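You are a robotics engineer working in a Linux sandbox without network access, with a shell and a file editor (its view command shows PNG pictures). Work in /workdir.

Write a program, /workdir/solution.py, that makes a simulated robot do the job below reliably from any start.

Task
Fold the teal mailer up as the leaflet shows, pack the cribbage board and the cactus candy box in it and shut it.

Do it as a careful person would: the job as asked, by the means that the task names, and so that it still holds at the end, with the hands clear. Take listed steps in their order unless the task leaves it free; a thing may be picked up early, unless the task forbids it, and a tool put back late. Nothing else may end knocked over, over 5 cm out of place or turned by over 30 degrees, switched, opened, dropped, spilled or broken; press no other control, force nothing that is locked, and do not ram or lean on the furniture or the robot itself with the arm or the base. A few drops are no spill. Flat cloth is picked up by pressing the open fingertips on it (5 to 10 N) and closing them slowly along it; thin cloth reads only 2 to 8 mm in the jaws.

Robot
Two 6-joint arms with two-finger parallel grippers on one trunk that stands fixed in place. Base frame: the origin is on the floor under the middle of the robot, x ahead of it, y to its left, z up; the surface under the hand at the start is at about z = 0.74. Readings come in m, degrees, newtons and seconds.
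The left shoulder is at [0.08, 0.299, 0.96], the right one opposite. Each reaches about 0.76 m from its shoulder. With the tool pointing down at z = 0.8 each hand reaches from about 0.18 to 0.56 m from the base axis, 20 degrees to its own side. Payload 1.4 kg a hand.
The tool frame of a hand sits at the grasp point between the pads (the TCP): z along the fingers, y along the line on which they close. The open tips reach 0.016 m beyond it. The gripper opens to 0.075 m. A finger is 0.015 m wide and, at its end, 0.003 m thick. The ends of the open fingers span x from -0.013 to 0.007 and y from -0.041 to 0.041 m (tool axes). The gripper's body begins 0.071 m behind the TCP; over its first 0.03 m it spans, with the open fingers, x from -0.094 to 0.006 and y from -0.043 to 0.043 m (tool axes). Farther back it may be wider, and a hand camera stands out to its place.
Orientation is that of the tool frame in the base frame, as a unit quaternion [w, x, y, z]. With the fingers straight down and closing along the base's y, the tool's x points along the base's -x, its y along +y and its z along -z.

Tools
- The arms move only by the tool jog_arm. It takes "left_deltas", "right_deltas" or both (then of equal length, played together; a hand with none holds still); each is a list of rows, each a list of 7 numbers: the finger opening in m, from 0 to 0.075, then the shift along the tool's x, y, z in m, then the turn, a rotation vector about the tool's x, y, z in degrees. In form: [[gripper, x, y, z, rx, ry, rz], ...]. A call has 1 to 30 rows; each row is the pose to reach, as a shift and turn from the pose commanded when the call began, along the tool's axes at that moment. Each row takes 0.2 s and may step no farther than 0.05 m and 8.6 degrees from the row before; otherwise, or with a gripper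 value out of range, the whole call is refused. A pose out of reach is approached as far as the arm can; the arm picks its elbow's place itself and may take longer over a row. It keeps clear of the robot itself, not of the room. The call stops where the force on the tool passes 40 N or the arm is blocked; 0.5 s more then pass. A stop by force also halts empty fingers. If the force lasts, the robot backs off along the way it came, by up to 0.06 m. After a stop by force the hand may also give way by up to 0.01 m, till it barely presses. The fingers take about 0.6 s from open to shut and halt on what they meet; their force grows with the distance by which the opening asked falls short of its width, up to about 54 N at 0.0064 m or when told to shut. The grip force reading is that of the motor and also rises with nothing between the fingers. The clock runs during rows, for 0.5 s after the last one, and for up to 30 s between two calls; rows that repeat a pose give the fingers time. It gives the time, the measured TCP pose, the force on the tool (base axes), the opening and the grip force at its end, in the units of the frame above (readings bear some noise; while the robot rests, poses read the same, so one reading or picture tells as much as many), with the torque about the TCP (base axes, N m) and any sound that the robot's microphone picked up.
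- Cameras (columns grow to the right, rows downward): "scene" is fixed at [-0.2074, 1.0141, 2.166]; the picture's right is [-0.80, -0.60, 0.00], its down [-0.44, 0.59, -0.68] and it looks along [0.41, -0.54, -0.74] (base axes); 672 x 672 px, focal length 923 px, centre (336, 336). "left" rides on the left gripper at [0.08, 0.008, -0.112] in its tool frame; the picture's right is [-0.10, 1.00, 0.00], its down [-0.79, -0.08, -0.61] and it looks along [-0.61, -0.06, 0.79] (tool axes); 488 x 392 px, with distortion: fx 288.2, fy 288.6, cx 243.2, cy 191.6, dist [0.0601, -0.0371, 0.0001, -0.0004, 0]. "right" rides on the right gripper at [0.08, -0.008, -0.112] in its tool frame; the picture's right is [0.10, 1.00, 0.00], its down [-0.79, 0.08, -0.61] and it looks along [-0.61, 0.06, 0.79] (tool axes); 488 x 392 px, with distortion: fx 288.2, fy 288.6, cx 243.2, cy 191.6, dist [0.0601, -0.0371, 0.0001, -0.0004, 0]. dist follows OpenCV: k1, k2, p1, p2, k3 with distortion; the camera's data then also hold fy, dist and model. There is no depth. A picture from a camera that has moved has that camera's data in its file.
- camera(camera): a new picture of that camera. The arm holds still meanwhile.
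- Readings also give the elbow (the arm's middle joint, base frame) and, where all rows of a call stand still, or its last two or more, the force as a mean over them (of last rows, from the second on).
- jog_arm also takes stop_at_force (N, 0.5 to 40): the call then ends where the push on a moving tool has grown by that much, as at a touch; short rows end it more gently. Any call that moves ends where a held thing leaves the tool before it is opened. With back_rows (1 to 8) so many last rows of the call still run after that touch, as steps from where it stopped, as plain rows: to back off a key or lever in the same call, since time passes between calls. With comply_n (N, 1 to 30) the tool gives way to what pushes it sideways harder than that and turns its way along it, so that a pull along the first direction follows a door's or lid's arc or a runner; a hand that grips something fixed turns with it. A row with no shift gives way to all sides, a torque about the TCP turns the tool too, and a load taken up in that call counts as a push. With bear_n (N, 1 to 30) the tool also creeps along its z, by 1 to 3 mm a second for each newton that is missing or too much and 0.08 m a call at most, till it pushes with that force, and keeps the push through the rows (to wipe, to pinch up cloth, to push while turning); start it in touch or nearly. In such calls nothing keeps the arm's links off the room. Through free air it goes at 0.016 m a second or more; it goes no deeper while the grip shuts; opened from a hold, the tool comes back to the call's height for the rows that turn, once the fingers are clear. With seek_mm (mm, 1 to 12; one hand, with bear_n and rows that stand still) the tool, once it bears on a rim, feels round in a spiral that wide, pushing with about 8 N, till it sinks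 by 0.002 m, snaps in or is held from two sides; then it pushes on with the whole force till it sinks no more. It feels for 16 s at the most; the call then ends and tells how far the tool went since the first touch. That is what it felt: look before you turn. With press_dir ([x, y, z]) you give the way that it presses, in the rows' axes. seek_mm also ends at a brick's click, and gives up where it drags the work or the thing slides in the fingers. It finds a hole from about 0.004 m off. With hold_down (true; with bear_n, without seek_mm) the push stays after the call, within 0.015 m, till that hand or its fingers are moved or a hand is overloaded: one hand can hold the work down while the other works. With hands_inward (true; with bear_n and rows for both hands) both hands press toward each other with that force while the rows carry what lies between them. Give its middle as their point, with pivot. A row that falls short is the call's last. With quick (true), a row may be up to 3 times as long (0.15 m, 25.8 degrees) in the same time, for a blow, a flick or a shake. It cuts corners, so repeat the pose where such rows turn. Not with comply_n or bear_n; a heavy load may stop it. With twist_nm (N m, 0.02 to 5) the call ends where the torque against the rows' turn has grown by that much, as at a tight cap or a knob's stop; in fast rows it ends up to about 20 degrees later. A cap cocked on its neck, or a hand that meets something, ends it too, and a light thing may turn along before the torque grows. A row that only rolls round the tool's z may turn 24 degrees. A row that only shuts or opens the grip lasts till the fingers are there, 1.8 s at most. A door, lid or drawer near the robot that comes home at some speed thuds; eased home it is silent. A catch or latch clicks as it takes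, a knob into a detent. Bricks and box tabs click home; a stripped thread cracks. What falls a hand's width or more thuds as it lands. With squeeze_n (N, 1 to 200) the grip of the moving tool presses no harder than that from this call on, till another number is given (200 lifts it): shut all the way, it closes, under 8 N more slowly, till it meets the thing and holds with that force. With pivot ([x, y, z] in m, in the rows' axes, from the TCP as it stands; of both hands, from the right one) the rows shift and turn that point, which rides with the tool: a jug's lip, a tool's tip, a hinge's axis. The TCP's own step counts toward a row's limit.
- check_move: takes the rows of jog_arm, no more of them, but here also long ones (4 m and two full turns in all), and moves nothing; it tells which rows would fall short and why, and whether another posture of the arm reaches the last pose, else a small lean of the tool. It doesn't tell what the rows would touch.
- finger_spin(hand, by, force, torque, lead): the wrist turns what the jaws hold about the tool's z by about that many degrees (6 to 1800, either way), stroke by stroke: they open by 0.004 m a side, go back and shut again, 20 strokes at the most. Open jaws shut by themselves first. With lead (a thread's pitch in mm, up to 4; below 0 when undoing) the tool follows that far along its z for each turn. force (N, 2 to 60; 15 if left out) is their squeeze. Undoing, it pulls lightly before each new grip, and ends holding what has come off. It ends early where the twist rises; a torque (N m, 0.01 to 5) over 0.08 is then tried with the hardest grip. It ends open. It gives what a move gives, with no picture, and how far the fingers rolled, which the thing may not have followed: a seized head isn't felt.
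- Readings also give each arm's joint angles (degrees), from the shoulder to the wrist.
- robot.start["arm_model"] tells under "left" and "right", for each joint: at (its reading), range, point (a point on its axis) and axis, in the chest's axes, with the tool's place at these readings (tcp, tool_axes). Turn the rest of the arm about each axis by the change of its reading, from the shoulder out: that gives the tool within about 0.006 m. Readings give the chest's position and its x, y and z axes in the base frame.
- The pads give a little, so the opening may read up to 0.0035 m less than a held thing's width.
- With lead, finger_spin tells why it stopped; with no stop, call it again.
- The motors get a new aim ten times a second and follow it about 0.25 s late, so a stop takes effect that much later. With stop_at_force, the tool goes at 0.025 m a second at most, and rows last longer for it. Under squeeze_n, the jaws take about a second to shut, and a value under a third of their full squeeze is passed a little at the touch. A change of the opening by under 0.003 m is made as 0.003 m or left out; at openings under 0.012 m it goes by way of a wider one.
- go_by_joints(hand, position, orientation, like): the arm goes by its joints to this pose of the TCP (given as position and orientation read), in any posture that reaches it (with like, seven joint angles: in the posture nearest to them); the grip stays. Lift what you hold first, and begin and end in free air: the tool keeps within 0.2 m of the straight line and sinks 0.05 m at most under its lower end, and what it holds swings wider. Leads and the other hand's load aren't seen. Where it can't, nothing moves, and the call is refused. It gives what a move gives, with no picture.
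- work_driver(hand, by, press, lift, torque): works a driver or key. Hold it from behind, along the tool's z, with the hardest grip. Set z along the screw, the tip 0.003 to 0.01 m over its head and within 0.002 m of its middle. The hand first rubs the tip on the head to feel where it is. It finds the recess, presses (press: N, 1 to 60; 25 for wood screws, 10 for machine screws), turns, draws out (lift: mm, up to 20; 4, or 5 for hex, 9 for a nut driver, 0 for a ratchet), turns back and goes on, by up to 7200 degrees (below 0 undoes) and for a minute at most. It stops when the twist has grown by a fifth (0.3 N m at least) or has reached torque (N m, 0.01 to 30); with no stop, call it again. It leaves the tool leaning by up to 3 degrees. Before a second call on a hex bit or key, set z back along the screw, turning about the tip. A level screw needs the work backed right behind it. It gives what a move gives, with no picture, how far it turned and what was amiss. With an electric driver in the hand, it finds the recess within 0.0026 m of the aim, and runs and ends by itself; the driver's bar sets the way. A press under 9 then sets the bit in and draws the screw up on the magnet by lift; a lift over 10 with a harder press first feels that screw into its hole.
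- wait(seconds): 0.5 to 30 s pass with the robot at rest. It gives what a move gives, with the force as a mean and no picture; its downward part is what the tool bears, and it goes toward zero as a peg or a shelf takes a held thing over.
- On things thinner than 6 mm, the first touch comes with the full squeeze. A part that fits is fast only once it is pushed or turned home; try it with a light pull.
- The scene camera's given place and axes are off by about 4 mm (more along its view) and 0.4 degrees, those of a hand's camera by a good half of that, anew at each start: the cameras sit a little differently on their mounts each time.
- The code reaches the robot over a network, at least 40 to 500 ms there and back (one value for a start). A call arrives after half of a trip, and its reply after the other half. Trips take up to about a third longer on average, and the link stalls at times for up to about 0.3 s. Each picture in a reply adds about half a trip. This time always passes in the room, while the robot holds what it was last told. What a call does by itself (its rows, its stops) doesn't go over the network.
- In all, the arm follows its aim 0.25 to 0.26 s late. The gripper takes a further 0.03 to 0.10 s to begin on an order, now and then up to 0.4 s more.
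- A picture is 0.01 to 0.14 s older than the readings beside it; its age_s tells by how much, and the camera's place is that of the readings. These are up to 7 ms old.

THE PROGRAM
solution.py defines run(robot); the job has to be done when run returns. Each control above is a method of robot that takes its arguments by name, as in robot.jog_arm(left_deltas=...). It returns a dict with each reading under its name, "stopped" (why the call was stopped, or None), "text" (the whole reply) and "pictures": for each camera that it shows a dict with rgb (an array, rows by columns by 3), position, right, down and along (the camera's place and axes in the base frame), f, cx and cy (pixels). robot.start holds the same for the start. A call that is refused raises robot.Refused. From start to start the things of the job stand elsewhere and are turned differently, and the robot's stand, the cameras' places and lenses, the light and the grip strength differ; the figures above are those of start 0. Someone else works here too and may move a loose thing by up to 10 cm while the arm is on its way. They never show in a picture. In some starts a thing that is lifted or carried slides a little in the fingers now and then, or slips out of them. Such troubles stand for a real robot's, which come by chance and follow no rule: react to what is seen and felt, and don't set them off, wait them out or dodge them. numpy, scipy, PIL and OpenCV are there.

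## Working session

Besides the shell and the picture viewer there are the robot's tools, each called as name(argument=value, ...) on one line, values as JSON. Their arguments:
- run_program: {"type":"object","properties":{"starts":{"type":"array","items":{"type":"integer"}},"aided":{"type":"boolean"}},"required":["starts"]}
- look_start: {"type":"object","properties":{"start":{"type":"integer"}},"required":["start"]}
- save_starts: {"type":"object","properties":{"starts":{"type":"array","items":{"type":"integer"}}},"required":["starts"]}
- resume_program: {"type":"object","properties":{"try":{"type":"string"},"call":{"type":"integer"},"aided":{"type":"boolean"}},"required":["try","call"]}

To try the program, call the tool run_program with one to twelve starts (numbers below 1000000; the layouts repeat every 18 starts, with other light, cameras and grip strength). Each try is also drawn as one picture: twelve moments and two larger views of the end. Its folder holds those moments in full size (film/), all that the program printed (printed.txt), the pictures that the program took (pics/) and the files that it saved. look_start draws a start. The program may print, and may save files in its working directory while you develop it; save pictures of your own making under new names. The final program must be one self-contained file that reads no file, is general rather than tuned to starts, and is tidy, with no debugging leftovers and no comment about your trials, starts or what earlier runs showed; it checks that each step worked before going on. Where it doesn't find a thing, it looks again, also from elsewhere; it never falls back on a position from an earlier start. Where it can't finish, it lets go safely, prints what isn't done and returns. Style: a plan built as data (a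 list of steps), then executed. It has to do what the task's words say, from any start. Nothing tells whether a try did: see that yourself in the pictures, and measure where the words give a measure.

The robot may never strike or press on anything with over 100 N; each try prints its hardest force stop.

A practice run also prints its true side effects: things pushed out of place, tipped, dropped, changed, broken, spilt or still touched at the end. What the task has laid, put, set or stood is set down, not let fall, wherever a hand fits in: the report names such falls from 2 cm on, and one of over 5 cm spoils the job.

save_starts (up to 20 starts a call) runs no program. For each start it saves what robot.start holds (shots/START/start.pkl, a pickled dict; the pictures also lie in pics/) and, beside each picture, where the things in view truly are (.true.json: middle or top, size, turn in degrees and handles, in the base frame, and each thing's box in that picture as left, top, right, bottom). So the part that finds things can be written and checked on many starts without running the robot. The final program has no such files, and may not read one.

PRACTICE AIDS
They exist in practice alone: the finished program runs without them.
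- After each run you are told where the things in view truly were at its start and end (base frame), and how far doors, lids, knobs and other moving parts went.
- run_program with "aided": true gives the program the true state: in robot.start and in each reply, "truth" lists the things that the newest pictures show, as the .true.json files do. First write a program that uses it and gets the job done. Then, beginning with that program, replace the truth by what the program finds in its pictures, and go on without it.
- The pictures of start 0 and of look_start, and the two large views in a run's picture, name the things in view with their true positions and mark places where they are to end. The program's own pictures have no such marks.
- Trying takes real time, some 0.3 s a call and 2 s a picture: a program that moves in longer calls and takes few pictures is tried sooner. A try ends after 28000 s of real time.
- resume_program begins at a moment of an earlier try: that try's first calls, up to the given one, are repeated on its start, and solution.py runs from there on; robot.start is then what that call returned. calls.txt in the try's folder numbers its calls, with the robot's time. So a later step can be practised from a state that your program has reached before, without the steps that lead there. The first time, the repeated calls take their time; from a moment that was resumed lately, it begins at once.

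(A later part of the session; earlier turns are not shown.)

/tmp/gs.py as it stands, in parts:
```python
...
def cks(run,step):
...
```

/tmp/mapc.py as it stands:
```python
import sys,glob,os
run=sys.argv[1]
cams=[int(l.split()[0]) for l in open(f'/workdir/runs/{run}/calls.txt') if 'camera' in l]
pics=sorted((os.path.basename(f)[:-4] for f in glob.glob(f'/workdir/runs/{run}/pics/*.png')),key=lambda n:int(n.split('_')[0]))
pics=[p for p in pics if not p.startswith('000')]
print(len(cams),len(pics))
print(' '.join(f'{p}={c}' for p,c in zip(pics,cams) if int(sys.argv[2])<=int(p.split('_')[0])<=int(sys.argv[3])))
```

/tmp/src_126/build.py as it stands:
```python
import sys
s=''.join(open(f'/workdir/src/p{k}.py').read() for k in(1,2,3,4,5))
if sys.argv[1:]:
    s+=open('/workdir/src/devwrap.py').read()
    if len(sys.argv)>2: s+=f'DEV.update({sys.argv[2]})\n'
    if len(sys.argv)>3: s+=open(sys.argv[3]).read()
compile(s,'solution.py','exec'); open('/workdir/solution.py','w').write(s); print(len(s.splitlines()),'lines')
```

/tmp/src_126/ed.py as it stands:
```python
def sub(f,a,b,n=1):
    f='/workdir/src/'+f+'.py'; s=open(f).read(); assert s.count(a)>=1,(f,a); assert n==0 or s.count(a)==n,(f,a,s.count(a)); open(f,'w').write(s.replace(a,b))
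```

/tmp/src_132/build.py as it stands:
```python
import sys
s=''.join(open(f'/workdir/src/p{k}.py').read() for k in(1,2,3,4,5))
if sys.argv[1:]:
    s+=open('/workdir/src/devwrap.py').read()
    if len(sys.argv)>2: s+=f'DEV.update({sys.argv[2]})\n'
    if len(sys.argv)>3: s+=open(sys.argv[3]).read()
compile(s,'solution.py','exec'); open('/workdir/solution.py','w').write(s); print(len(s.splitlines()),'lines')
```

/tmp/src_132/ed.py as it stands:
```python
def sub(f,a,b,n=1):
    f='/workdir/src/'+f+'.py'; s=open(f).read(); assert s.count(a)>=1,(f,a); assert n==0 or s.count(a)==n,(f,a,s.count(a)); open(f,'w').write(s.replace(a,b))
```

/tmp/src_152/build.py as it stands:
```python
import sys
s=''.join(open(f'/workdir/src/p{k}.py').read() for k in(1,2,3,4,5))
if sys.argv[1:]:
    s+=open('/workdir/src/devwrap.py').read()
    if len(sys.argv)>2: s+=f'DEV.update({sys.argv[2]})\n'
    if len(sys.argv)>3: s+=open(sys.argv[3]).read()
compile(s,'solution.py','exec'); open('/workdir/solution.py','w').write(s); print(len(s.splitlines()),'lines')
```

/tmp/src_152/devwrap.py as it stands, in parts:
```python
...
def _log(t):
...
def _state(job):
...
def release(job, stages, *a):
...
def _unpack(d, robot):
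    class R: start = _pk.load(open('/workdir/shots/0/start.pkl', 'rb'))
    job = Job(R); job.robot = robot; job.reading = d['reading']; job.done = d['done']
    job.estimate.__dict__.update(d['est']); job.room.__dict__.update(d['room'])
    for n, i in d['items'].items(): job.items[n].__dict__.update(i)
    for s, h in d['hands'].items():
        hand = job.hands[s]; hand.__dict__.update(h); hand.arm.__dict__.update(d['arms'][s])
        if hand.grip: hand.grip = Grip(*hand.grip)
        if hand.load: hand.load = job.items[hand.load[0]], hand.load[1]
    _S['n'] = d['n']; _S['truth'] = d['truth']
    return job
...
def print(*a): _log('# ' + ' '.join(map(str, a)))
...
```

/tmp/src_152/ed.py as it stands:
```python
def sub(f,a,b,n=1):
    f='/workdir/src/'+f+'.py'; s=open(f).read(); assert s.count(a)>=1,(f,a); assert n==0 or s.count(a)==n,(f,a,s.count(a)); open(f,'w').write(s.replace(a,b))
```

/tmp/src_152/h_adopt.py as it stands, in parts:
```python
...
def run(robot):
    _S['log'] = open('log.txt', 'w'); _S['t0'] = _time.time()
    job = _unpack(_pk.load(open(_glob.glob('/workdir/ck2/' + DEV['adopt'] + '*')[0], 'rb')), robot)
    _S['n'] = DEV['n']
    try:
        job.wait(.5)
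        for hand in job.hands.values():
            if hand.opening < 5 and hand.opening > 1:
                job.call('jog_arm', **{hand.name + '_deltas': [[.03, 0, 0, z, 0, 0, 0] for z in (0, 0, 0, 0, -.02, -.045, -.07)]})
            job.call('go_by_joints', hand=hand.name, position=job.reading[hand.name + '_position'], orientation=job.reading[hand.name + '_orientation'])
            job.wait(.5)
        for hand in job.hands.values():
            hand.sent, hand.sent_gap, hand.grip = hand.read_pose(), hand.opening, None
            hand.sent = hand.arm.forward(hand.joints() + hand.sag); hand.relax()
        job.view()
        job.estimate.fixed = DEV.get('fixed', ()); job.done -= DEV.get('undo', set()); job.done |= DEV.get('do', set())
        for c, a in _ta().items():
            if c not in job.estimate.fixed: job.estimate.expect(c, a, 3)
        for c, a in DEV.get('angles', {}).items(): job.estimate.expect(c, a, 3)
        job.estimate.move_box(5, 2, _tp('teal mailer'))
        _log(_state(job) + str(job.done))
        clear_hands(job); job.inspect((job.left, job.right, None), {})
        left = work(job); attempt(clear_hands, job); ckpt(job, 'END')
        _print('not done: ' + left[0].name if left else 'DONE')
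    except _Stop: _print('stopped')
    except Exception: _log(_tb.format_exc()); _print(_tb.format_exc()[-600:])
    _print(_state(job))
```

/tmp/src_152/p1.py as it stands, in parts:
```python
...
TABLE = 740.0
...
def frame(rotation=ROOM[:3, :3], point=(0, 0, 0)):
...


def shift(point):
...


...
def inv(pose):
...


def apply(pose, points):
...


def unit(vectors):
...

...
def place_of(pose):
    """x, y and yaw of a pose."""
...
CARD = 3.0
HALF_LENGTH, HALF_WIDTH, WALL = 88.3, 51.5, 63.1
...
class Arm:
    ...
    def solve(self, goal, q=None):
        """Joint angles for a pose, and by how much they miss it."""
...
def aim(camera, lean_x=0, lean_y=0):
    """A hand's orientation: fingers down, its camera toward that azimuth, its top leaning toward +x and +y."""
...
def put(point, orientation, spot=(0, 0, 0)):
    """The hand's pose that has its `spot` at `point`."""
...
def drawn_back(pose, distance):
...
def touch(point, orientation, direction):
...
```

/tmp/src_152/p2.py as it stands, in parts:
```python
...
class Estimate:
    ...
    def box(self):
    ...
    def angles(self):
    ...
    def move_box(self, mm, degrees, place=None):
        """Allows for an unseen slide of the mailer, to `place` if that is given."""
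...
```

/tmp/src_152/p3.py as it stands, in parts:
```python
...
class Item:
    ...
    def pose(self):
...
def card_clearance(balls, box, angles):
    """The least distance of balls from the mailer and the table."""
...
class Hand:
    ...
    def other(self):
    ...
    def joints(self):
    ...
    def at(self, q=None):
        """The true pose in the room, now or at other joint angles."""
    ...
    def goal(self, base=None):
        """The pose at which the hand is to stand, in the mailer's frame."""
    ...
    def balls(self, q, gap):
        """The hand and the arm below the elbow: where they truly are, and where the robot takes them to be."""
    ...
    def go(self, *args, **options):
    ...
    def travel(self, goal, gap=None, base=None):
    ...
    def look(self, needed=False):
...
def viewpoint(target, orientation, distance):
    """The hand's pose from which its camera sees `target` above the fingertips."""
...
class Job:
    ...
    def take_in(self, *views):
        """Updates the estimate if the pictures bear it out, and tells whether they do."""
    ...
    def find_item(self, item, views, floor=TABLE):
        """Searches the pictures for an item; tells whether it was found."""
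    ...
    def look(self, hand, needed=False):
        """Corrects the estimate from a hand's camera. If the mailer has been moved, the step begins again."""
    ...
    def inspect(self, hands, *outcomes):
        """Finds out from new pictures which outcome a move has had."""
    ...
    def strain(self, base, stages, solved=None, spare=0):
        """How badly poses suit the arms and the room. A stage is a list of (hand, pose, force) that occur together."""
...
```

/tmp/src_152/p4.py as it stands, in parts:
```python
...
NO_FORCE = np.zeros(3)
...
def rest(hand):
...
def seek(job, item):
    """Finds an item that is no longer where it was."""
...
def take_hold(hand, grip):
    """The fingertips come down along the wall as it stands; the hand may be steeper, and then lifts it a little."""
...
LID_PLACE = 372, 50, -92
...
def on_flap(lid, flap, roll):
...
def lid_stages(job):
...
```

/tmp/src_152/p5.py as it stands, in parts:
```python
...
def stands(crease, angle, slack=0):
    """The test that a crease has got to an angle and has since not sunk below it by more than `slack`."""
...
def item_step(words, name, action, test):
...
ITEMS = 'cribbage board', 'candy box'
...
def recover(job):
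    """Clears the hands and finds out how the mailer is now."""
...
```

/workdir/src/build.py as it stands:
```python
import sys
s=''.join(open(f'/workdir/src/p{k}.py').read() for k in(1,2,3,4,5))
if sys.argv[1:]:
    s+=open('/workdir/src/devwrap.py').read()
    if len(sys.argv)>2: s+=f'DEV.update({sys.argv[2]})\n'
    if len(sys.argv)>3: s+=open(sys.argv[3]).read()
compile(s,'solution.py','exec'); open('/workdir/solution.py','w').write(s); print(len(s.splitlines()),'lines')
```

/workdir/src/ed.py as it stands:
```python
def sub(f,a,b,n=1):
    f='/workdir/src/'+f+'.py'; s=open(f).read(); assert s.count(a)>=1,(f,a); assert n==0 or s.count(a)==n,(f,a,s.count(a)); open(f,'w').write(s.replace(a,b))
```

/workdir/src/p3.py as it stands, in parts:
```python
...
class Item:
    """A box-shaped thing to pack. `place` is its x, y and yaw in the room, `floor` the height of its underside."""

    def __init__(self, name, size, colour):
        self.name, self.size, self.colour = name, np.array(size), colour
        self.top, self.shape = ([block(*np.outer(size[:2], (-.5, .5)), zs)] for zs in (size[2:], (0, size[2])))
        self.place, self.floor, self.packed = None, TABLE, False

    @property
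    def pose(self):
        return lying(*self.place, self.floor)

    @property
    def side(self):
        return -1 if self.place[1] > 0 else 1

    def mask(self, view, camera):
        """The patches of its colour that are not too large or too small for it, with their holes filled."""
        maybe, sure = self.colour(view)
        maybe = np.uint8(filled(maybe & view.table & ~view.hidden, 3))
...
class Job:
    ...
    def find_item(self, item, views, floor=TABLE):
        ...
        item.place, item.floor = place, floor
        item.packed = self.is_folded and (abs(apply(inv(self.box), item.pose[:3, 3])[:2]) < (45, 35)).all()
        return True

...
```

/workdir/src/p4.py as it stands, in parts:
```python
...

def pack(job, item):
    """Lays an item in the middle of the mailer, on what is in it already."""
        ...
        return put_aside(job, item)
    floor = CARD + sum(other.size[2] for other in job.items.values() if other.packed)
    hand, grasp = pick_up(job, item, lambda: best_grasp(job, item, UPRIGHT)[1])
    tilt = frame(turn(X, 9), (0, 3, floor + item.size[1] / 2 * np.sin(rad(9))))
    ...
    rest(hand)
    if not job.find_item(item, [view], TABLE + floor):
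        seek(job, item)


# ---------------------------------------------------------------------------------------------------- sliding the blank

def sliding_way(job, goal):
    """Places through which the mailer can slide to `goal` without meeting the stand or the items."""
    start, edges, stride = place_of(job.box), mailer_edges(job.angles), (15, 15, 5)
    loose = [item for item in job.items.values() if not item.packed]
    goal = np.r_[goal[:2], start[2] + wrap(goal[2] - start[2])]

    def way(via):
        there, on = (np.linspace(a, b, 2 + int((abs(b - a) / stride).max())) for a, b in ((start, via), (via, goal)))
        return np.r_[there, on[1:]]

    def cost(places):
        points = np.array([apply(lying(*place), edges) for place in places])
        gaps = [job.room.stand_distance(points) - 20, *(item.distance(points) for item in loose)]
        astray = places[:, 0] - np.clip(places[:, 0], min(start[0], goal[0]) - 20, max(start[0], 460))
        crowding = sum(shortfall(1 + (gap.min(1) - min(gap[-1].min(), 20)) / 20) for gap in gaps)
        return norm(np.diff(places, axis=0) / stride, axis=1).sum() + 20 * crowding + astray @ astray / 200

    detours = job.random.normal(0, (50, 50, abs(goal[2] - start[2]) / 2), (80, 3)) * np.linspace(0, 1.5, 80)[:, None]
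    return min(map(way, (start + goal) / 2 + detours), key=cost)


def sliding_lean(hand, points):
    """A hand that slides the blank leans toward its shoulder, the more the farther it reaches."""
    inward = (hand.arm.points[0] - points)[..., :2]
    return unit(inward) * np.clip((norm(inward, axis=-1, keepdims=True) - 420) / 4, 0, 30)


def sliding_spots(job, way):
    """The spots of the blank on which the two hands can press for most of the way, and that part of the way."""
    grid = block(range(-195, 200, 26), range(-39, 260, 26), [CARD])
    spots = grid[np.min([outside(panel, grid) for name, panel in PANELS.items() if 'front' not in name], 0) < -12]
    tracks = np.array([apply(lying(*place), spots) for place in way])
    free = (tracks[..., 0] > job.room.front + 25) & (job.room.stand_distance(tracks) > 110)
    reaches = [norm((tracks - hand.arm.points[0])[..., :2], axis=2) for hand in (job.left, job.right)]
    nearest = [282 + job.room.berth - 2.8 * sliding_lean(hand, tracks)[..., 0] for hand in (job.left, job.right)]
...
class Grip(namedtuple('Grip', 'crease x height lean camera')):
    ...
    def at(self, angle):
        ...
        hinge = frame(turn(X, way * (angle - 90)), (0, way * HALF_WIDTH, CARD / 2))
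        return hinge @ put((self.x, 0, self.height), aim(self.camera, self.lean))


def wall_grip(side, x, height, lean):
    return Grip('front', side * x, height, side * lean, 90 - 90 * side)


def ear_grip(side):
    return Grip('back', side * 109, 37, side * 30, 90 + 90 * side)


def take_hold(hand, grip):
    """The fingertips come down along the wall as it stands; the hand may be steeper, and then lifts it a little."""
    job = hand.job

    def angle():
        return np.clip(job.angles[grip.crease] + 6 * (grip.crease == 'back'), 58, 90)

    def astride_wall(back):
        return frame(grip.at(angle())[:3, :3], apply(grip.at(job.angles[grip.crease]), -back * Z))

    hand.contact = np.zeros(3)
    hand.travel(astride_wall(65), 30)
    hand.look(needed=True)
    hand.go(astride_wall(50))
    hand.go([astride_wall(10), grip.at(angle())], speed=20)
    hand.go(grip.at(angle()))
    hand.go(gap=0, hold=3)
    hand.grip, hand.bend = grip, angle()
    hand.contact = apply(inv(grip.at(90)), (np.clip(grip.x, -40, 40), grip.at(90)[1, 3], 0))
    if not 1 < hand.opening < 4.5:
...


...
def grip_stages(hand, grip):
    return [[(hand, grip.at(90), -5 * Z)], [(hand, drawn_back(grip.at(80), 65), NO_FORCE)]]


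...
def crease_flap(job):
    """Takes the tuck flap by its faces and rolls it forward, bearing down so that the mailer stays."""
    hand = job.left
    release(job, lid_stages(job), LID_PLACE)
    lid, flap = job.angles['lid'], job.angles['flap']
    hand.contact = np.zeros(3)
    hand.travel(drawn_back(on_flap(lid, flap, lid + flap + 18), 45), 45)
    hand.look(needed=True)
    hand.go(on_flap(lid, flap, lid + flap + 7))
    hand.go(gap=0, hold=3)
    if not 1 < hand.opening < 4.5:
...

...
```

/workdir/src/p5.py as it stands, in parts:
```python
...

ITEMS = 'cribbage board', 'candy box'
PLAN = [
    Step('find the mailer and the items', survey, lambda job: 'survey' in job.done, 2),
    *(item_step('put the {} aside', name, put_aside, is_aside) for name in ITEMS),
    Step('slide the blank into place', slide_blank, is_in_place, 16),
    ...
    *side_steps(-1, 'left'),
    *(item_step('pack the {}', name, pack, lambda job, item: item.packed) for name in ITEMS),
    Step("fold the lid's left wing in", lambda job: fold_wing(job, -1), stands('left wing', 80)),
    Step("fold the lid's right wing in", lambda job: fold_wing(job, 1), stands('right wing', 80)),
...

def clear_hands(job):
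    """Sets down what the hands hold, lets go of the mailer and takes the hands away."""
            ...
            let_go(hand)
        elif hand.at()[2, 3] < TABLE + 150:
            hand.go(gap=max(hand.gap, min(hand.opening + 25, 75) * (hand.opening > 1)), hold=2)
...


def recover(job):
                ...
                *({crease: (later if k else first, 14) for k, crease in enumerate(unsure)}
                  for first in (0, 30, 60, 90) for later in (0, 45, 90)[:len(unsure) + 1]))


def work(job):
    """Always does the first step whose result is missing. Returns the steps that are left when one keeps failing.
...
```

```bash
cd /workdir; cat > /tmp/e1.py <<'E'
exec(open('/workdir/src/ed.py').read())
# 1. the hold on a leaning wall
sub('p4', '''def take_hold(hand, grip):
    """The fingertips come down along the wall as it stands; the hand may be steeper, and then lifts it a little."""
    job = hand.job

    def angle():
        return np.clip(job.angles[grip.crease] + 6 * (grip.crease == 'back'), 58, 90)

    def astride_wall(back):
        return frame(grip.at(angle())[:3, :3], apply(grip.at(job.angles[grip.crease]), -back * Z))

    hand.contact = np.zeros(3)
    hand.travel(astride_wall(65), 30)
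    hand.look(needed=True)
    hand.go(astride_wall(50))
    hand.go([astride_wall(10), grip.at(angle())], speed=20)
    hand.go(grip.at(angle()))
    hand.go(gap=0, hold=3)
    hand.grip, hand.bend = grip, angle()
''', '''def take_hold(hand, grip):
    job, hand.contact = hand.job, np.zeros(3)
    hand.travel(grip.before(job, 65), 30)
    hand.look(needed=True)
    angle = grip.first_angle(job)
    hand.go(grip.before(job, 50))
    hand.go([grip.before(job, 10), grip.at(angle)], speed=20)
    hand.go(grip.at(angle))
    hand.go(gap=0, hold=3)
    hand.grip, hand.bend = grip, angle
''')
sub('p4', '''        return hinge @ put((self.x, 0, self.height), aim(self.camera, self.lean))
''', '''        return hinge @ put((self.x, 0, self.height), aim(self.camera, self.lean))

    def first_angle(self, job):
        """The hand may be steeper than the wall that it takes, and then lifts it a little."""
        return np.clip(job.angles[self.crease] + 6 * (self.crease == 'back'), 58, 90)

    def before(self, job, distance):
        """A pose on the way on which the fingertips come down along the wall as it stands."""
        return frame(self.at(self.first_angle(job))[:3, :3], apply(self.at(job.angles[self.crease]), -distance * Z))
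''')
sub('p4', "[(hand, drawn_back(grip.at(80), 65), NO_FORCE)]]", "[(hand, grip.before(hand.job, 65), NO_FORCE)]]")
# 2. the hold on the tuck flap
sub('p4', '''    hand = job.left
    release(job, lid_stages(job), LID_PLACE)
    lid, flap = job.angles['lid'], job.angles['flap']
    hand.contact = np.zeros(3)
    hand.travel(drawn_back(on_flap(lid, flap, lid + flap + 18), 45), 45)
    hand.look(needed=True)
    hand.go(on_flap(lid, flap, lid + flap + 7))
''', '''    def astride_flap(roll, back):
        lid, flap = job.angles['lid'], job.angles['flap']
        return drawn_back(on_flap(lid, flap, lid + flap + roll), back)

    hand = job.left
    release(job, lid_stages(job), LID_PLACE)
    hand.contact = np.zeros(3)
    hand.travel(astride_flap(18, 45), 54)
    hand.look(needed=True)
    hand.go(astride_flap(9, 38))
    hand.go(astride_flap(7, 0), speed=20)
''')
# 3. withdrawing from the card
sub('p5', "elif hand.at()[2, 3] < TABLE + 150:", "elif hand.at()[2, 3] < TABLE + 150 or is_at_card(hand):")
sub('p5', '''def clear_hands(job):''', '''def is_at_card(hand):
    return card_clearance(hand.balls(hand.joints(), hand.opening)[0], hand.job.box, hand.job.angles) < 12


def clear_hands(job):''')
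# 4. centring
sub('p3', '''    """A box-shaped thing to pack. `place` is its x, y and yaw in the room, `floor` the height of its underside."""
''', '''    """A box-shaped thing to pack.

    `place` is its x, y and yaw in the room and `floor` the height of its underside. Once it is in the mailer, `stowed`
    is its pose in the mailer's frame.
    """
''')
sub('p3', "self.place, self.floor, self.packed = None, TABLE, False", "self.place, self.floor, self.stowed = None, TABLE, None")
sub('p3', '''    @property
    def side(self):
        return -1 if self.place[1] > 0 else 1
''', '''    @property
    def side(self):
        return -1 if self.place[1] > 0 else 1

    @property
    def packed(self):
        return self.stowed is not None
''')
sub('p3', '''        item.packed = self.is_folded and (abs(apply(inv(self.box), item.pose[:3, 3])[:2]) < (45, 35)).all()
''', '''        pose = inv(self.box) @ item.pose
        item.stowed = pose if self.is_folded and (abs(pose[:2, 3]) < (45, 35)).all() else None
''')
sub('p4', '''def pack(job, item):''', '''def floor_for(job, item):
    """The height at which an item lies in the mailer."""
    return CARD + sum(other.size[2] for other in job.items.values() if other.packed and other is not item)


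def pack(job, item):''')
sub('p4', "    floor = CARD + sum(other.size[2] for other in job.items.values() if other.packed)\n", "    floor = floor_for(job, item)\n")
sub('p4', '''    if not job.find_item(item, [view], TABLE + floor):
        seek(job, item)
''', '''    if not job.find_item(item, [view], TABLE + floor):
        seek(job, item)


def look_in(job, item):
    """Finds out from above how an item lies in the mailer."""
    job.left.travel(viewpoint((0, 0, 30), aim(180, -20, -12), 290), 0)
    view = job.view(job.left)
    job.take_in(view)
    rest(job.left)
    if not job.find_item(item, [view], TABLE + floor_for(job, item)):
        seek(job, item)


def is_centred(job, item):
    """Whether a packed item leaves room for the lid's wings and its tuck flap."""
    x, y, _ = apply(item.stowed, item.top[0]).T
    return abs(x).max() < 72 and y.min() > -42


def centre(job, item):
    """Draws an item to the middle of the mailer, with a fingertip on its top."""
    look_in(job, item)
    if not item.packed or is_centred(job, item):
        return
    spot, height = item.stowed[:2, 3], floor_for(job, item) + item.size[2]
    hand = job.left if spot[0] < 0 else job.right
    orientation = hand.aim(180, 0, -np.degrees(np.arctan2(11, WALL - height)))
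    start, end = (touch((*point, height), orientation, -Z) for point in (spot, (0, 3)))
    release(job, [[(hand, drawn_back(pose, back), NO_FORCE)] for pose in (start, end) for back in (0, 80)])
    hand.contact = np.zeros(3)
    hand.travel(drawn_back(start, 80), 0)
    hand.look(needed=True)
    hand.go(drawn_back(start, 12), speed=20)
    hand.go(start, force=-4 * Z, speed=5)
    hand.go([start, end], force=2 * unit((end - start)[:3, 3]) - 4 * Z, speed=5)
    hand.go(force=-2 * Z, hold=0)
    hand.go(drawn_back(hand.goal(), 80), force=NO_FORCE, speed=20)
    rest(hand)
    job.estimate.move_box(8, 3)
    look_in(job, item)
''')
sub('p5', '''    *(item_step('pack the {}', name, pack, lambda job, item: item.packed) for name in ITEMS),
''', '''    *item_steps('cribbage board'),
    *item_steps('candy box'),
''')
sub('p5', '''ITEMS = 'cribbage board', 'candy box'
PLAN = [''', '''def item_steps(name):
    return [item_step('pack the {}', name, pack, lambda job, item: item.packed),
            item_step('centre the {}', name, centre, is_centred)]


PLAN = [''')
sub('p5', "for name in ITEMS),", "for name in ('cribbage board', 'candy box')),")
sub('p5', '''for later in (0, 45, 90)[:len(unsure) + 1]))
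''', '''for later in (0, 45, 90)[:len(unsure) + 1]))
    if job.items['candy box'].packed and job.angles['lid'] < 30:
        look_in(job, job.items['candy box'])
''')
E
python3 /tmp/e1.py && python3 src/build.py; grep -n "packed" src/devwrap.py src/h_adopt.py | head; sed -i "s/    for n, i in d\['items'\].items(): job.items\[n\].__dict__.update(i)/    for n, i in d['items'].items():\n        i = dict(i); job.items[n].stowed = shift((0, 0, 3)) if i.pop('packed', 0) else None; job.items[n].__dict__.update(i)/" src/devwrap.py; grep -n "stowed" src/devwrap.py
cat > /tmp/c1.py <<'E'
exec(open('/tmp/gs.py').read().split("if __name__")[0])
for run in ('138_start100','139_start121','139_start152'):
  for step in ("fold the lid's left","fold the lid's right",'bend the tuck','shut the lid'):
    for job in cks(run,step):
        h=job.left; vp=viewpoint((0, 0, 30), aim(180, -20, -12), 290)
        def cl(h,p):
            q,m=h.solve(job.box@p); return f'{card_clearance(h.balls(q,0)[0],job.box,job.angles):.0f}/{job.strain(job.box,[[(h,p,NO_FORCE)]]):.1f}'
        o=[]
        for h2 in job.hands.values():
          for ht in (20,39):
            ori=h2.aim(180,0,-np.degrees(np.arctan2(11,WALL-ht)))
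            o.append(h2.name[0]+str(ht)+' '+' '.join(cl(h2,drawn_back(touch((h2.side*x,y,ht),ori,-Z),b)) for x,y,b in ((30,0,0),(0,3,0),(0,3,80),(0,-20,0))))
        print(run,step,place_of(job.box).round(),vp[:3,3].round(),cl(h,vp),'|',' | '.join(o))
        break
E
python3 /tmp/c1.py
```

```text
2464 lines
126:        i = dict(i); job.items[n].stowed = shift((0, 0, 3)) if i.pop('packed', 0) else None; job.items[n].__dict__.update(i)
138_start100 fold the lid's left [329.  41. -84.] [-67. -29. 156.] 69/0.0 | l20 17/0.0 13/0.0 46/0.0 9/0.0 | l39 26/0.0 25/0.0 53/0.0 11/0.0 | r20 17/0.0 13/0.0 46/0.0 9/0.0 | r39 26/0.0 25/0.0 53/0.0 11/0.0
138_start100 fold the lid's right [ 330.   77. -110.] [-67. -29. 156.] 34/0.0 | l20 -4/0.0 0/0.0 49/0.0 9/0.0 | l39 26/0.0 25/0.0 52/0.0 10/0.0 | r20 12/0.0 -1/0.0 23/0.0 -1/0.0 | r39 12/0.0 -1/0.0 43/0.0 10/0.0
138_start100 bend the tuck [334. -81. -65.] [-67. -29. 156.] 34/0.0 | l20 11/0.0 -2/0.0 22/0.0 -2/0.0 | l39 11/0.0 -2/0.0 43/0.0 10/0.0 | r20 9/0.0 -1/0.0 23/0.0 -1/0.0 | r39 12/0.0 -1/0.0 44/0.0 11/0.0
138_start100 shut the lid [376.  47. -91.] [-67. -29. 156.] 10/0.0 | l20 -9/0.0 -3/0.0 -2/0.0 -2/0.0 | l39 1/0.0 -2/0.0 11/0.0 6/0.0 | r20 -7/0.0 -2/0.0 -2/0.0 -2/0.0 | r39 4/0.0 -2/0.0 11/0.0 6/0.0
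139_start121 fold the lid's left [322.  44. -85.] [-67. -29. 156.] 66/0.0 | l20 17/0.0 13/0.0 43/0.0 8/0.0 | l39 25/0.0 26/0.0 52/0.0 10/0.0 | r20 6/0.0 13/0.0 43/0.0 8/0.0 | r39 25/0.0 25/0.0 52/0.0 10/0.0
139_start121 fold the lid's right [ 322.   76. -113.] [-67. -29. 156.] 34/0.0 | l20 17/0.0 11/0.0 49/0.0 8/0.0 | l39 25/0.0 26/0.0 53/0.0 10/0.3 | r20 12/0.0 -1/0.0 23/0.0 -0/0.0 | r39 12/0.0 -1/0.0 44/0.0 10/0.0
139_start121 bend the tuck [346. -75. -66.] [-67. -29. 156.] 33/0.0 | l20 13/0.0 -0/0.0 23/0.0 0/0.0 | l39 13/0.0 0/0.0 44/0.0 10/0.0 | r20 -9/0.0 -10/0.0 22/0.0 -2/0.0 | r39 11/0.0 -2/0.0 44/0.0 10/0.0
139_start121 shut the lid [367.  45. -92.] [-67. -29. 156.] 7/0.0 | l20 -1/0.0 -1/0.0 -0/0.0 -1/0.0 | l39 -1/0.0 -2/0.0 11/0.0 6/0.0 | r20 -7/0.0 -3/0.0 -0/0.0 -2/0.0 | r39 -0/0.0 -2/0.0 11/0.0 5/0.0
139_start152 fold the lid's left [338.  33. -87.] [-67. -29. 156.] 63/0.0 | l20 3/0.0 13/0.0 40/0.0 10/0.0 | l39 27/0.0 25/0.0 53/0.0 12/0.0 | r20 17/0.0 13/0.0 40/0.0 10/0.0 | r39 27/0.0 25/0.0 53/0.0 12/0.0
139_start152 fold the lid's right [ 332.   74. -112.] [-67. -29. 156.] 33/0.0 | l20 -14/0.0 -11/0.0 47/0.0 9/0.0 | l39 21/0.0 25/0.0 53/0.0 11/0.0 | r20 11/0.0 -2/0.0 23/0.0 -2/0.0 | r39 11/0.0 -2/0.0 43/0.0 11/0.0
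139_start152 bend the tuck [343. -79. -63.] [-67. -29. 156.] 33/0.0 | l20 13/0.0 -0/0.0 20/23.0 0/0.0 | l39 13/0.0 0/0.0 -2/39.3 11/0.0 | r20 5/0.0 -2/0.0 22/0.0 -2/0.0 | r39 11/0.0 -2/0.0 43/0.0 10/0.0
139_start152 shut the lid [371.  46. -94.] [-67. -29. 156.] 16/0.0 | l20 -17/0.0 -10/0.0 -2/0.0 -7/0.0 | l39 -4/0.0 -0/0.0 16/0.0 5/0.0 | r20 -11/0.0 -3/0.0 -2/0.0 4/0.0 | r39 12/0.0 3/0.0 16/0.0 8/0.0
```

```bash
cd /workdir; cat > /tmp/e2.py <<'E'
exec(open('/workdir/src/ed.py').read())
sub('p4', "aim(180, -20, -12), 290), 0)", "aim(180, 10, -14), 300), 0)")
sub('p4', '''    spot, height = item.stowed[:2, 3], floor_for(job, item) + item.size[2]
    hand = job.left if spot[0] < 0 else job.right
    orientation = hand.aim(180, 0, -np.degrees(np.arctan2(11, WALL - height)))
    start, end = (touch((*point, height), orientation, -Z) for point in (spot, (0, 3)))
''', '''    (x, y), height = item.stowed[:2, 3], floor_for(job, item) + item.size[2]
    hand = job.left if x < 0 else job.right
    orientation = hand.aim(180, 0, -np.degrees(np.arctan2(15, WALL - height)))
    start, end = (touch((x + 22 * hand.side, y + 2, height), orientation, -Z) for x, y in ((x, y), (0, 3)))
''')
E
python3 /tmp/e2.py; sed -i 's/aim(180, -20, -12), 290/aim(180, 10, -14), 300/; s/arctan2(11/arctan2(15/; s/((30,0,0),(0,3,0),(0,3,80),(0,-20,0))/((52,2,0),(22,5,0),(22,5,80),(22,-20,0))/' /tmp/c1.py; python3 /tmp/c1.py
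```

```text
138_start100 fold the lid's left [329.  41. -84.] [  4. -38. 181.] 82/0.0 | l20 17/0.0 17/0.0 45/0.0 5/0.0 | l39 21/0.0 21/0.0 46/0.0 6/0.0 | r20 17/0.0 17/0.0 45/0.0 5/0.0 | r39 21/0.0 21/0.0 46/0.0 6/0.0
138_start100 fold the lid's right [ 330.   77. -110.] [  4. -38. 181.] 86/0.0 | l20 9/0.0 9/0.0 45/0.0 5/0.0 | l39 19/0.0 21/0.0 45/0.0 6/0.0 | r20 16/0.0 4/0.0 34/0.0 5/0.0 | r39 21/0.0 5/0.0 45/0.0 6/0.5
138_start100 bend the tuck [334. -81. -65.] [  4. -38. 181.] -0/242.3 | l20 16/0.0 3/0.0 33/0.0 5/0.0 | l39 19/0.0 4/0.0 45/0.0 6/0.0 | r20 16/0.0 4/0.0 34/0.0 5/0.0 | r39 18/0.0 5/0.0 46/0.0 6/0.0
138_start100 shut the lid [376.  47. -91.] [  4. -38. 181.] 12/0.0 | l20 -13/0.0 -12/0.0 -2/0.0 -4/0.0 | l39 12/0.0 1/0.0 25/0.0 6/0.0 | r20 -5/0.0 -4/0.0 -2/0.0 3/0.0 | r39 13/0.0 3/0.0 25/0.0 6/0.0
139_start121 fold the lid's left [322.  44. -85.] [  4. -38. 181.] 79/0.0 | l20 16/0.0 18/0.0 44/0.0 4/0.0 | l39 20/0.0 22/0.0 45/0.0 5/0.0 | r20 16/0.0 17/0.0 44/0.0 4/0.0 | r39 20/0.0 21/0.0 45/0.0 5/0.0
139_start121 fold the lid's right [ 322.   76. -113.] [  4. -38. 181.] 87/0.0 | l20 16/0.0 14/0.0 45/0.0 4/0.0 | l39 20/0.0 22/0.0 46/0.0 6/0.3 | r20 16/0.0 4/0.0 34/0.0 4/0.0 | r39 21/0.0 6/0.0 45/0.0 6/0.0
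139_start121 bend the tuck [346. -75. -66.] [  4. -38. 181.] -2/255.9 | l20 16/0.0 5/0.0 35/0.0 5/0.0 | l39 18/0.0 6/0.0 46/0.0 6/0.2 | r20 4/0.0 3/0.0 33/0.0 4/0.0 | r39 20/0.0 5/0.0 45/0.0 6/0.0
139_start121 shut the lid [367.  45. -92.] [  4. -38. 181.] 9/0.0 | l20 -1/0.0 -2/0.0 0/0.0 4/0.0 | l39 13/0.0 4/0.0 23/0.0 5/0.0 | r20 -12/0.0 -11/0.0 0/0.0 -4/0.0 | r39 9/0.0 3/0.0 23/0.0 5/0.0
139_start152 fold the lid's left [338.  33. -87.] [  4. -38. 181.] 76/0.0 | l20 15/0.0 17/0.0 46/0.0 6/0.0 | l39 21/0.0 21/0.0 46/0.0 7/0.0 | r20 17/0.0 17/0.0 46/0.0 6/0.0 | r39 21/0.0 21/0.0 46/0.0 7/0.0
139_start152 fold the lid's right [ 332.   74. -112.] [  4. -38. 181.] 86/0.0 | l20 -1/0.0 -2/0.0 45/0.0 5/0.0 | l39 18/0.0 21/0.0 46/0.0 6/0.0 | r20 17/0.0 3/0.0 34/0.0 5/0.0 | r39 21/0.0 4/0.0 46/0.0 6/0.4
139_start152 bend the tuck [343. -79. -63.] [  4. -38. 181.] -71/1501.2 | l20 16/0.0 5/0.0 34/0.0 5/0.0 | l39 18/0.0 6/0.0 45/0.0 6/0.0 | r20 16/0.0 3/0.0 33/0.0 5/0.0 | r39 21/0.0 4/0.0 45/0.0 6/0.0
139_start152 shut the lid [371.  46. -94.] [  4. -38. 181.] 19/0.0 | l20 -23/0.0 -22/0.0 3/0.0 -10/0.0 | l39 0/0.0 5/0.0 32/0.0 6/0.0 | r20 -7/0.0 -5/0.0 3/0.0 5/0.0 | r39 19/0.0 9/0.0 32/0.0 6/0.0
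```

```bash
cd /workdir; cat > /tmp/e3.py <<'E'
exec(open('/workdir/src/ed.py').read())
sub('p4', '''    job.left.travel(viewpoint((0, 0, 30), aim(180, 10, -14), 300), 0)
    view = job.view(job.left)
    job.take_in(view)
    rest(job.left)
''', '''    hand = job.left if job.box[1, 3] > 0 else job.right
    hand.travel(viewpoint((0, -15, 30), hand.aim(180, 0, -14), 300), 0)
    view = job.view(hand)
    job.take_in(view)
    rest(hand)
''')
E
python3 /tmp/e3.py; cat > /tmp/c2.py <<'E'
exec(open('/tmp/gs.py').read().split("if __name__")[0])
for run in ('138_start100','139_start121','139_start152','139_start134'):
  for step in ("fold the lid's left","fold the lid's right",'bend the tuck','shut the lid'):
    for job in cks(run,step):
        def cl(h,p):
            q,m=h.solve(job.box@p); return f'{card_clearance(h.balls(q,0)[0],job.box,job.angles):.0f}/{job.strain(job.box,[[(h,p,NO_FORCE)]]):.1f}'
        vps=[(h,viewpoint((0, -15, 30), h.aim(180, 0, -14), 300)) for h in job.hands.values()]
        print(run,step,place_of(job.box).round(),vps[0][1][:3,3].round(),[cl(*v) for v in vps])
        break
E
python3 /tmp/c2.py; python3 src/build.py dev "halt=8"
```

```text
138_start100 fold the lid's left [329.  41. -84.] [-23. -52. 179.] ['99/0.0', '99/0.0']
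138_start100 fold the lid's right [ 330.   77. -110.] [-23. -52. 179.] ['82/0.0', '103/0.0']
138_start100 bend the tuck [334. -81. -65.] [-23. -52. 179.] ['87/5.8', '81/0.0']
138_start100 shut the lid [376.  47. -91.] [-23. -52. 179.] ['27/0.0', '27/0.0']
139_start121 fold the lid's left [322.  44. -85.] [-23. -52. 179.] ['96/0.0', '96/0.0']
139_start121 fold the lid's right [ 322.   76. -113.] [-23. -52. 179.] ['82/0.0', '104/0.2']
139_start121 bend the tuck [346. -75. -66.] [-23. -52. 179.] ['81/0.0', '83/0.0']
139_start121 shut the lid [367.  45. -92.] [-23. -52. 179.] ['24/0.0', '24/0.0']
139_start152 fold the lid's left [338.  33. -87.] [-23. -52. 179.] ['93/0.0', '93/0.0']
139_start152 fold the lid's right [ 332.   74. -112.] [-23. -52. 179.] ['81/0.0', '103/0.0']
139_start152 bend the tuck [343. -79. -63.] [-23. -52. 179.] ['37/108.1', '83/0.0']
139_start152 shut the lid [371.  46. -94.] [-23. -52. 179.] ['34/0.0', '34/0.0']
139_start134 fold the lid's left [334.  36. -85.] [-23. -52. 179.] ['97/0.0', '97/0.0']
139_start134 fold the lid's right [ 334.   75. -110.] [-23. -52. 179.] ['81/0.0', '102/0.0']
139_start134 bend the tuck [340. -84. -64.] [-23. -52. 179.] ['64/36.3', '80/0.0']
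139_start134 shut the lid [372.  48. -93.] [-23. -52. 179.] ['34/0.0', '34/0.0']
2636 lines
```

```bash
cd /workdir; cat > /tmp/e4.py <<'E'
exec(open('/workdir/src/ed.py').read())
sub('p4', '''    hand = job.left if job.box[1, 3] > 0 else job.right
    hand.travel(viewpoint((0, -15, 30), hand.aim(180, 0, -14), 300), 0)
''', '''    options = [(hand, viewpoint((0, -15, 30), hand.aim(180, 0, -14), 300)) for hand in job.hands.values()]
    hand, pose = min(options, key=lambda option: job.strain(job.box, [[(*option, NO_FORCE)]]))
    hand.travel(pose, 0)
''')
E
python3 /tmp/e4.py; python3 src/build.py dev "halt=8, stop='fold the right back ear'"; grep -n "^== " runs/139_start121/log.txt | cut -c1-110 | sed -n 8,16p; python3 /tmp/mapc.py 152_start228 200 500
```

```text
2637 lines
97:== lift the front wall | call 143 t=130 real=105 cpu=20 chk=12 | box[378 58 -64] err[-1 1 0] 
119:== lift the front wall | call 178 t=157 real=126 cpu=22 chk=15 | box[392 64 -65] err[-0 0 0] fr=6
133:== lift the front wall | call 200 t=174 real=139 cpu=23 chk=16 | box[395 67 -65] err[-0 -0 0] fr=7
150:== lift the front wall | call 227 t=194 real=153 cpu=24 chk=18 | box[412 75 -66] err[-0 0 -0] fr=8
165:== lift the front wall | call 251 t=213 real=168 cpu=25 chk=20 | box[416 77 -66] err[-0 0 -0] fr=19
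180:== slide the blank into place | call 275 t=231 real=183 cpu=26 chk=21 | box[420 80 -67] err[-0 0 0] fr=28
194:== lift the front wall | call 296 t=250 real=197 cpu=28 chk=22 | box[375 59 -65] err[0 -0 -0] fr=27
216:== lift the front wall | call 327 t=273 real=212 cpu=31 chk=24 | box[377 60 -65] err[-0 -0 -0] fr=28
234:== lift the front wall | call 355 t=297 real=228 cpu=33 chk=26 | box[378 61 -65] err[0 0 -0] fr=38
64 64
210_left=186 211_right=187 212_scene=188 215_left=191 218_left=194 241_left=215 242_right=216 265_left=237 266_right=238 269_left=241 283_left=254 294_left=264 295_right=265 301_right=270 315_right=283 316_left=284 337_right=304 338_left=305 339_scene=306 346_left=313 360_left=326 367_left=333 379_left=344 380_right=345 381_scene=346 390_left=355 391_right=356 392_scene=357 401_left=366 402_right=367 403_scene=368 412_left=377 413_right=378 414_scene=379 423_left=388 424_right=389 425_scene=390
```

run_program(starts=[228,229], aided=true)

```text
start 228: the program ran to its end; ended at 378 s after 362 calls; force stops 0; side effects: none; picture: runs/154_start228/film.png
truly, at the start (base frame, m): teal mailer middle [0.39, 0.114, 0.741], turned -82.0 degrees; cribbage board middle [0.516, 0.422, 0.748], turned -146.0 degrees; teal mailer inside top [0.394, 0.115, 0.743], turned -82.0 degrees; cactus candy box middle [0.325, -0.238, 0.749], turned 148.0 degrees; teal mailer right front ear middle [0.324, -0.003, 0.741], turned to -0.0 degrees (shut 90.0, open 0.0); teal mailer right inner wall middle [0.415, -0.073, 0.741], turned to -0.0 degrees (shut 90.0, open 0.0); teal mailer right wall top middle [0.411, -0.039, 0.741], turned to -0.0 degrees (shut 90.0, open 0.0); teal mailer right outer wall middle [0.406, -0.005, 0.741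], turned to -0.0 degrees (shut 90.0, open 0.0); teal mailer front wall middle [0.308, 0.103, 0.741], turned to 0.0 degrees (shut 90.0, open 0.0); teal mailer right back ear middle [0.485, 0.018, 0.741], turned to 0.0 degrees (shut 90.0, open 0.0); teal mailer back wall middle [0.473, 0.125, 0.741], turned to -0.0 degrees (shut 90.0, open 0.0); teal mailer right lid wing middle [0.566, 0.036, 0.741], turned to 0.0 degrees (shut 90.0, open 0.0); teal mailer left inner wall middle [0.366, 0.301, 0.741], turned to -0.0 degrees (shut 90.0, open 0.0); teal mailer left front ear middle [0.295, 0.21, 0.741], turned to -0.0 degrees (shut 90.0, open 0.0); teal mailer left wall top middle [0.37, 0.268, 0.741], turned to -0.0 degrees (shut 90.0, open 0.0); teal mailer lid middle [0.553, 0.136, 0.741], turned to -0.0 degrees (shut 90.0, open 0.0)
truly, at the end (base frame, m): teal mailer middle [0.374, 0.009, 0.741], turned -92.0 degrees; cribbage board middle [0.516, 0.422, 0.748], turned -146.0 degrees; teal mailer inside top [0.378, 0.009, 0.743], turned -92.0 degrees; cactus candy box middle [0.331, -0.418, 0.749], turned 149.0 degrees; teal mailer left lid wing middle [0.446, 0.107, 0.853], turned to 1.3 degrees (shut 90.0, open 0.0); teal mailer left back ear middle [0.433, 0.115, 0.771], turned to 1.4 degrees (shut 90.0, open 0.0); teal mailer left wall top middle [0.378, 0.164, 0.742], turned to 0.8 degrees (shut 90.0, open 0.0); teal mailer left outer wall middle [0.377, 0.129, 0.742], turned to 0.6 degrees (shut 90.0, open 0.0); teal mailer left inner wall middle [0.379, 0.198, 0.743], turned to -0.1 degrees (shut 90.0, open 0.0); teal mailer left front ear middle [0.322, 0.118, 0.771], turned to -1.2 degrees (shut 90.0, open 0.0); teal mailer lid middle [0.443, 0.007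, 0.853], turned to 0.3 degrees (shut 90.0, open 0.0); teal mailer back wall middle [0.43, 0.007, 0.773], turned to 80.8 degrees (shut 90.0, open 0.0); teal mailer tuck flap middle [0.455, 0.006, 0.93], turned to -0.0 degrees (shut 90.0, open 0.0); teal mailer front wall middle [0.319, 0.01, 0.772], turned to 83.7 degrees (shut 90.0, open 0.0); teal mailer right inner wall middle [0.368, -0.18, 0.744], turned to 0.9 degrees (shut 90.0, open 0.0); teal mailer right lid wing middle [0.44, -0.093, 0.853], turned to 1.0 degrees (shut 90.0, open 0.0)
truly, parts that move: teal mailer right front ear turns from 90 (shut) to 0 (open) degrees: -0 at the start, -10.9 to 0.1 on the way, -1.3 at the end; teal mailer right inner wall turns from 90 (shut) to 0 (open) degrees: -0 at the start, -0.1 to 0.9 on the way, 0.9 at the end; teal mailer right wall top turns from 90 (shut) to 0 (open) degrees: -0 at the start, -0 to 5.4 on the way, 1.2 at the end; teal mailer right outer wall turns from 90 (shut) to 0 (open) degrees: -0 at the start, -0 to 3 on the way, 0.6 at the end; teal mailer front wall turns from 90 (shut) to 0 (open) degrees: 0 at the start, 0 to 141.7 on the way, 83.7 at the end; teal mailer right back ear turns from 90 (shut) to 0 (open) degrees: 0 at the start, -6.3 to 1.4 on the way, -1.2 at the end; teal mailer back wall turns from 90 (shut) to 0 (open) degrees: -0 at the start, -0 to 138.9 on the way, 80.8 at the end; teal mailer right lid wing turns from 90 (shut) to 0 (open) degrees: 0 at the start, 0 to 1.1 on the way, 1 at the end
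stopped
box[376 18 -92] err[2 9 0] fr=83 ba=80 rfe=-3

start 229: the program ran to its end; ended at 381 s after 379 calls; force stops 0; side effects: none; picture: runs/154_start229/film.png
truly, at the start (base frame, m): teal mailer middle [0.426, -0.079, 0.741], turned -61.0 degrees; cribbage board middle [0.692, 0.246, 0.748], turned -132.0 degrees; cactus candy box middle [0.417, -0.363, 0.749], turned 53.0 degrees; teal mailer right front ear middle [0.407, -0.213, 0.741], turned to -0.0 degrees (shut 90.0, open 0.0); teal mailer left inner wall middle [0.335, 0.086, 0.741], turned to -0.0 degrees (shut 90.0, open 0.0); teal mailer right inner wall middle [0.518, -0.245, 0.741], turned to -0.0 degrees (shut 90.0, open 0.0)
truly, at the end (base frame, m): teal mailer middle [0.39, 0.03, 0.742], turned -96.0 degrees; cribbage board middle [0.336, 0.413, 0.748], turned -150.0 degrees; teal mailer inside top [0.394, 0.03, 0.743], turned -96.0 degrees; cactus candy box middle [0.336, -0.404, 0.749], turned 30.0 degrees; teal mailer left lid wing middle [0.47, 0.123, 0.853], turned to 1.3 degrees (shut 90.0, open 0.0); teal mailer left back ear middle [0.457, 0.132, 0.771], turned to 0.6 degrees (shut 90.0, open 0.0); teal mailer left wall top middle [0.405, 0.185, 0.742], turned to 1.2 degrees (shut 90.0, open 0.0); teal mailer left outer wall middle [0.402, 0.15, 0.742], turned to 0.6 degrees (shut 90.0, open 0.0); teal mailer left inner wall middle [0.409, 0.218, 0.743], turned to -0.0 degrees (shut 90.0, open 0.0); teal mailer left front ear middle [0.346, 0.143, 0.771], turned to -1.2 degrees (shut 90.0, open 0.0); teal mailer lid middle [0.461, 0.023, 0.853], turned to 0.5 degrees (shut 90.0, open 0.0); teal mailer back wall middle [0.447, 0.025, 0.773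], turned to 79.8 degrees (shut 90.0, open 0.0); teal mailer tuck flap middle [0.474, 0.022, 0.929], turned to -0.0 degrees (shut 90.0, open 0.0); teal mailer front wall middle [0.335, 0.036, 0.772], turned to 83.2 degrees (shut 90.0, open 0.0); teal mailer right lid wing middle [0.451, -0.076, 0.853], turned to 1.0 degrees (shut 90.0, open 0.0); teal mailer right inner wall middle [0.372, -0.157, 0.743], turned to 1.0 degrees (shut 90.0, open 0.0)
truly, parts that move: teal mailer right front ear turns from 90 (shut) to 0 (open) degrees: -0 at the start, -9.7 to 0.2 on the way, -1.3 at the end; teal mailer left inner wall turns from 90 (shut) to 0 (open) degrees: -0 at the start, -0 to -0 on the way, -0 at the end; teal mailer right inner wall turns from 90 (shut) to 0 (open) degrees: -0 at the start, -0.1 to 1 on the way, 1 at the end; teal mailer left wall top turns from 90 (shut) to 0 (open) degrees: -0 at the start, -0.1 to 1.3 on the way, 1.2 at the end; teal mailer left back ear turns from 90 (shut) to 0 (open) degrees: 0 at the start, -1.9 to 0.9 on the way, 0.6 at the end; teal mailer left outer wall turns from 90 (shut) to 0 (open) degrees: -0 at the start, -0 to 1.2 on the way, 0.6 at the end; teal mailer left lid wing turns from 90 (shut) to 0 (open) degrees: 0 at the start, 0 to 1.4 on the way, 1.3 at the end; teal mailer left front ear turns from 90 (shut) to 0 (open) degrees: -0 at the start, -9.7 to -0 on the way, -1.2 at the end
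stopped
box[387 25 -96] err[-3 -5 0] fr=83 ba=79 rfe=-2
```

```bash
cd /workdir; grep -E "^== |free strain|place " runs/154_start228/log.txt | tail -12 | cut -c1-150; ls -t ck2 | head -8; grep -E "^== " runs/154_start229/log.txt | tail -2 | cut -c1-100; python3 - <<'E'
s=open('/workdir/src/h_adopt.py').read()
s=s.replace("        _log(_state(job) + str(job.done))\n        clear_hands(job); job.inspect((job.left, job.right, None), {})\n","""        for k, i in enumerate(job.items.values()):
            if DEV.get('stow'): i.stowed = shift((0, 0, 3 + 17 * k)); i.place = place_of(job.box)
        _log(_state(job) + str(job.done))
        recover(job)
""")
open('/workdir/src/h_adopt.py','w').write(s)
E
grep -c recover src/h_adopt.py
```

```text
== lift the front wall | call 213 t=189 real=123 cpu=16 chk=16 | box[366 56 -69] err[1 7 -0] fr=39
== raise the front wall | call 243 t=217 real=139 cpu=17 chk=18 | box[367 57 -69] err[1 8 -0] fr=49
== make the front wall stay up | call 265 t=237 real=153 cpu=18 chk=20 | box[378 60 -69] err[1 9 1] fr=60 rfe=-2
    free strain 0.31
    place [362 63 -67] usual (375, 60, -68) strain 0.00
== raise the back wall | call 292 t=280 real=179 cpu=22 chk=22 | box[361 68 -67] err[1 9 1] fr=84 rfe=-2
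    free strain 0.00
    place [370 60 -70] usual (375, 60, -68) strain 0.00
== make the back wall stay up | call 335 t=338 real=215 cpu=27 chk=26 | box[370 58 -72] err[3 9 1] fr=82 ba=50 rfe=-3
    free strain 0.53
    place [380 20 -90] usual (380, 20, -90) strain 0.00
== fold the right back ear in | call 362 t=377 real=245 cpu=30 chk=28 | box[376 18 -92] err[2 9 0] fr=83 ba=80 rfe=-3
000380.5_24633_1798391949.pkl
000377.2_24642_1798391939.pkl
000340.2_24633_1798391918.pkl
000337.5_24642_1798391910.pkl
000287.3_24633_1798391882.pkl
000279.5_24642_1798391874.pkl
000247.3_24633_1798391855.pkl
000237.1_24642_1798391847.pkl
== make the back wall stay up | call 352 t=340 real=225 cpu=34 chk=25 | box[377 54 -69] err[-3 -7 0]
== fold the right back ear in | call 379 t=380 real=256 cpu=37 chk=26 | box[387 25 -96] err[-3 -5 0]
1
```

```bash
cd /workdir; python3 src/build.py dev "halt=4, stop='fold the right front ear', adopt='000337.5_24642', n=357, angles={'back':47,'front':85}" src/h_adopt.py
```

```text
2667 lines
```

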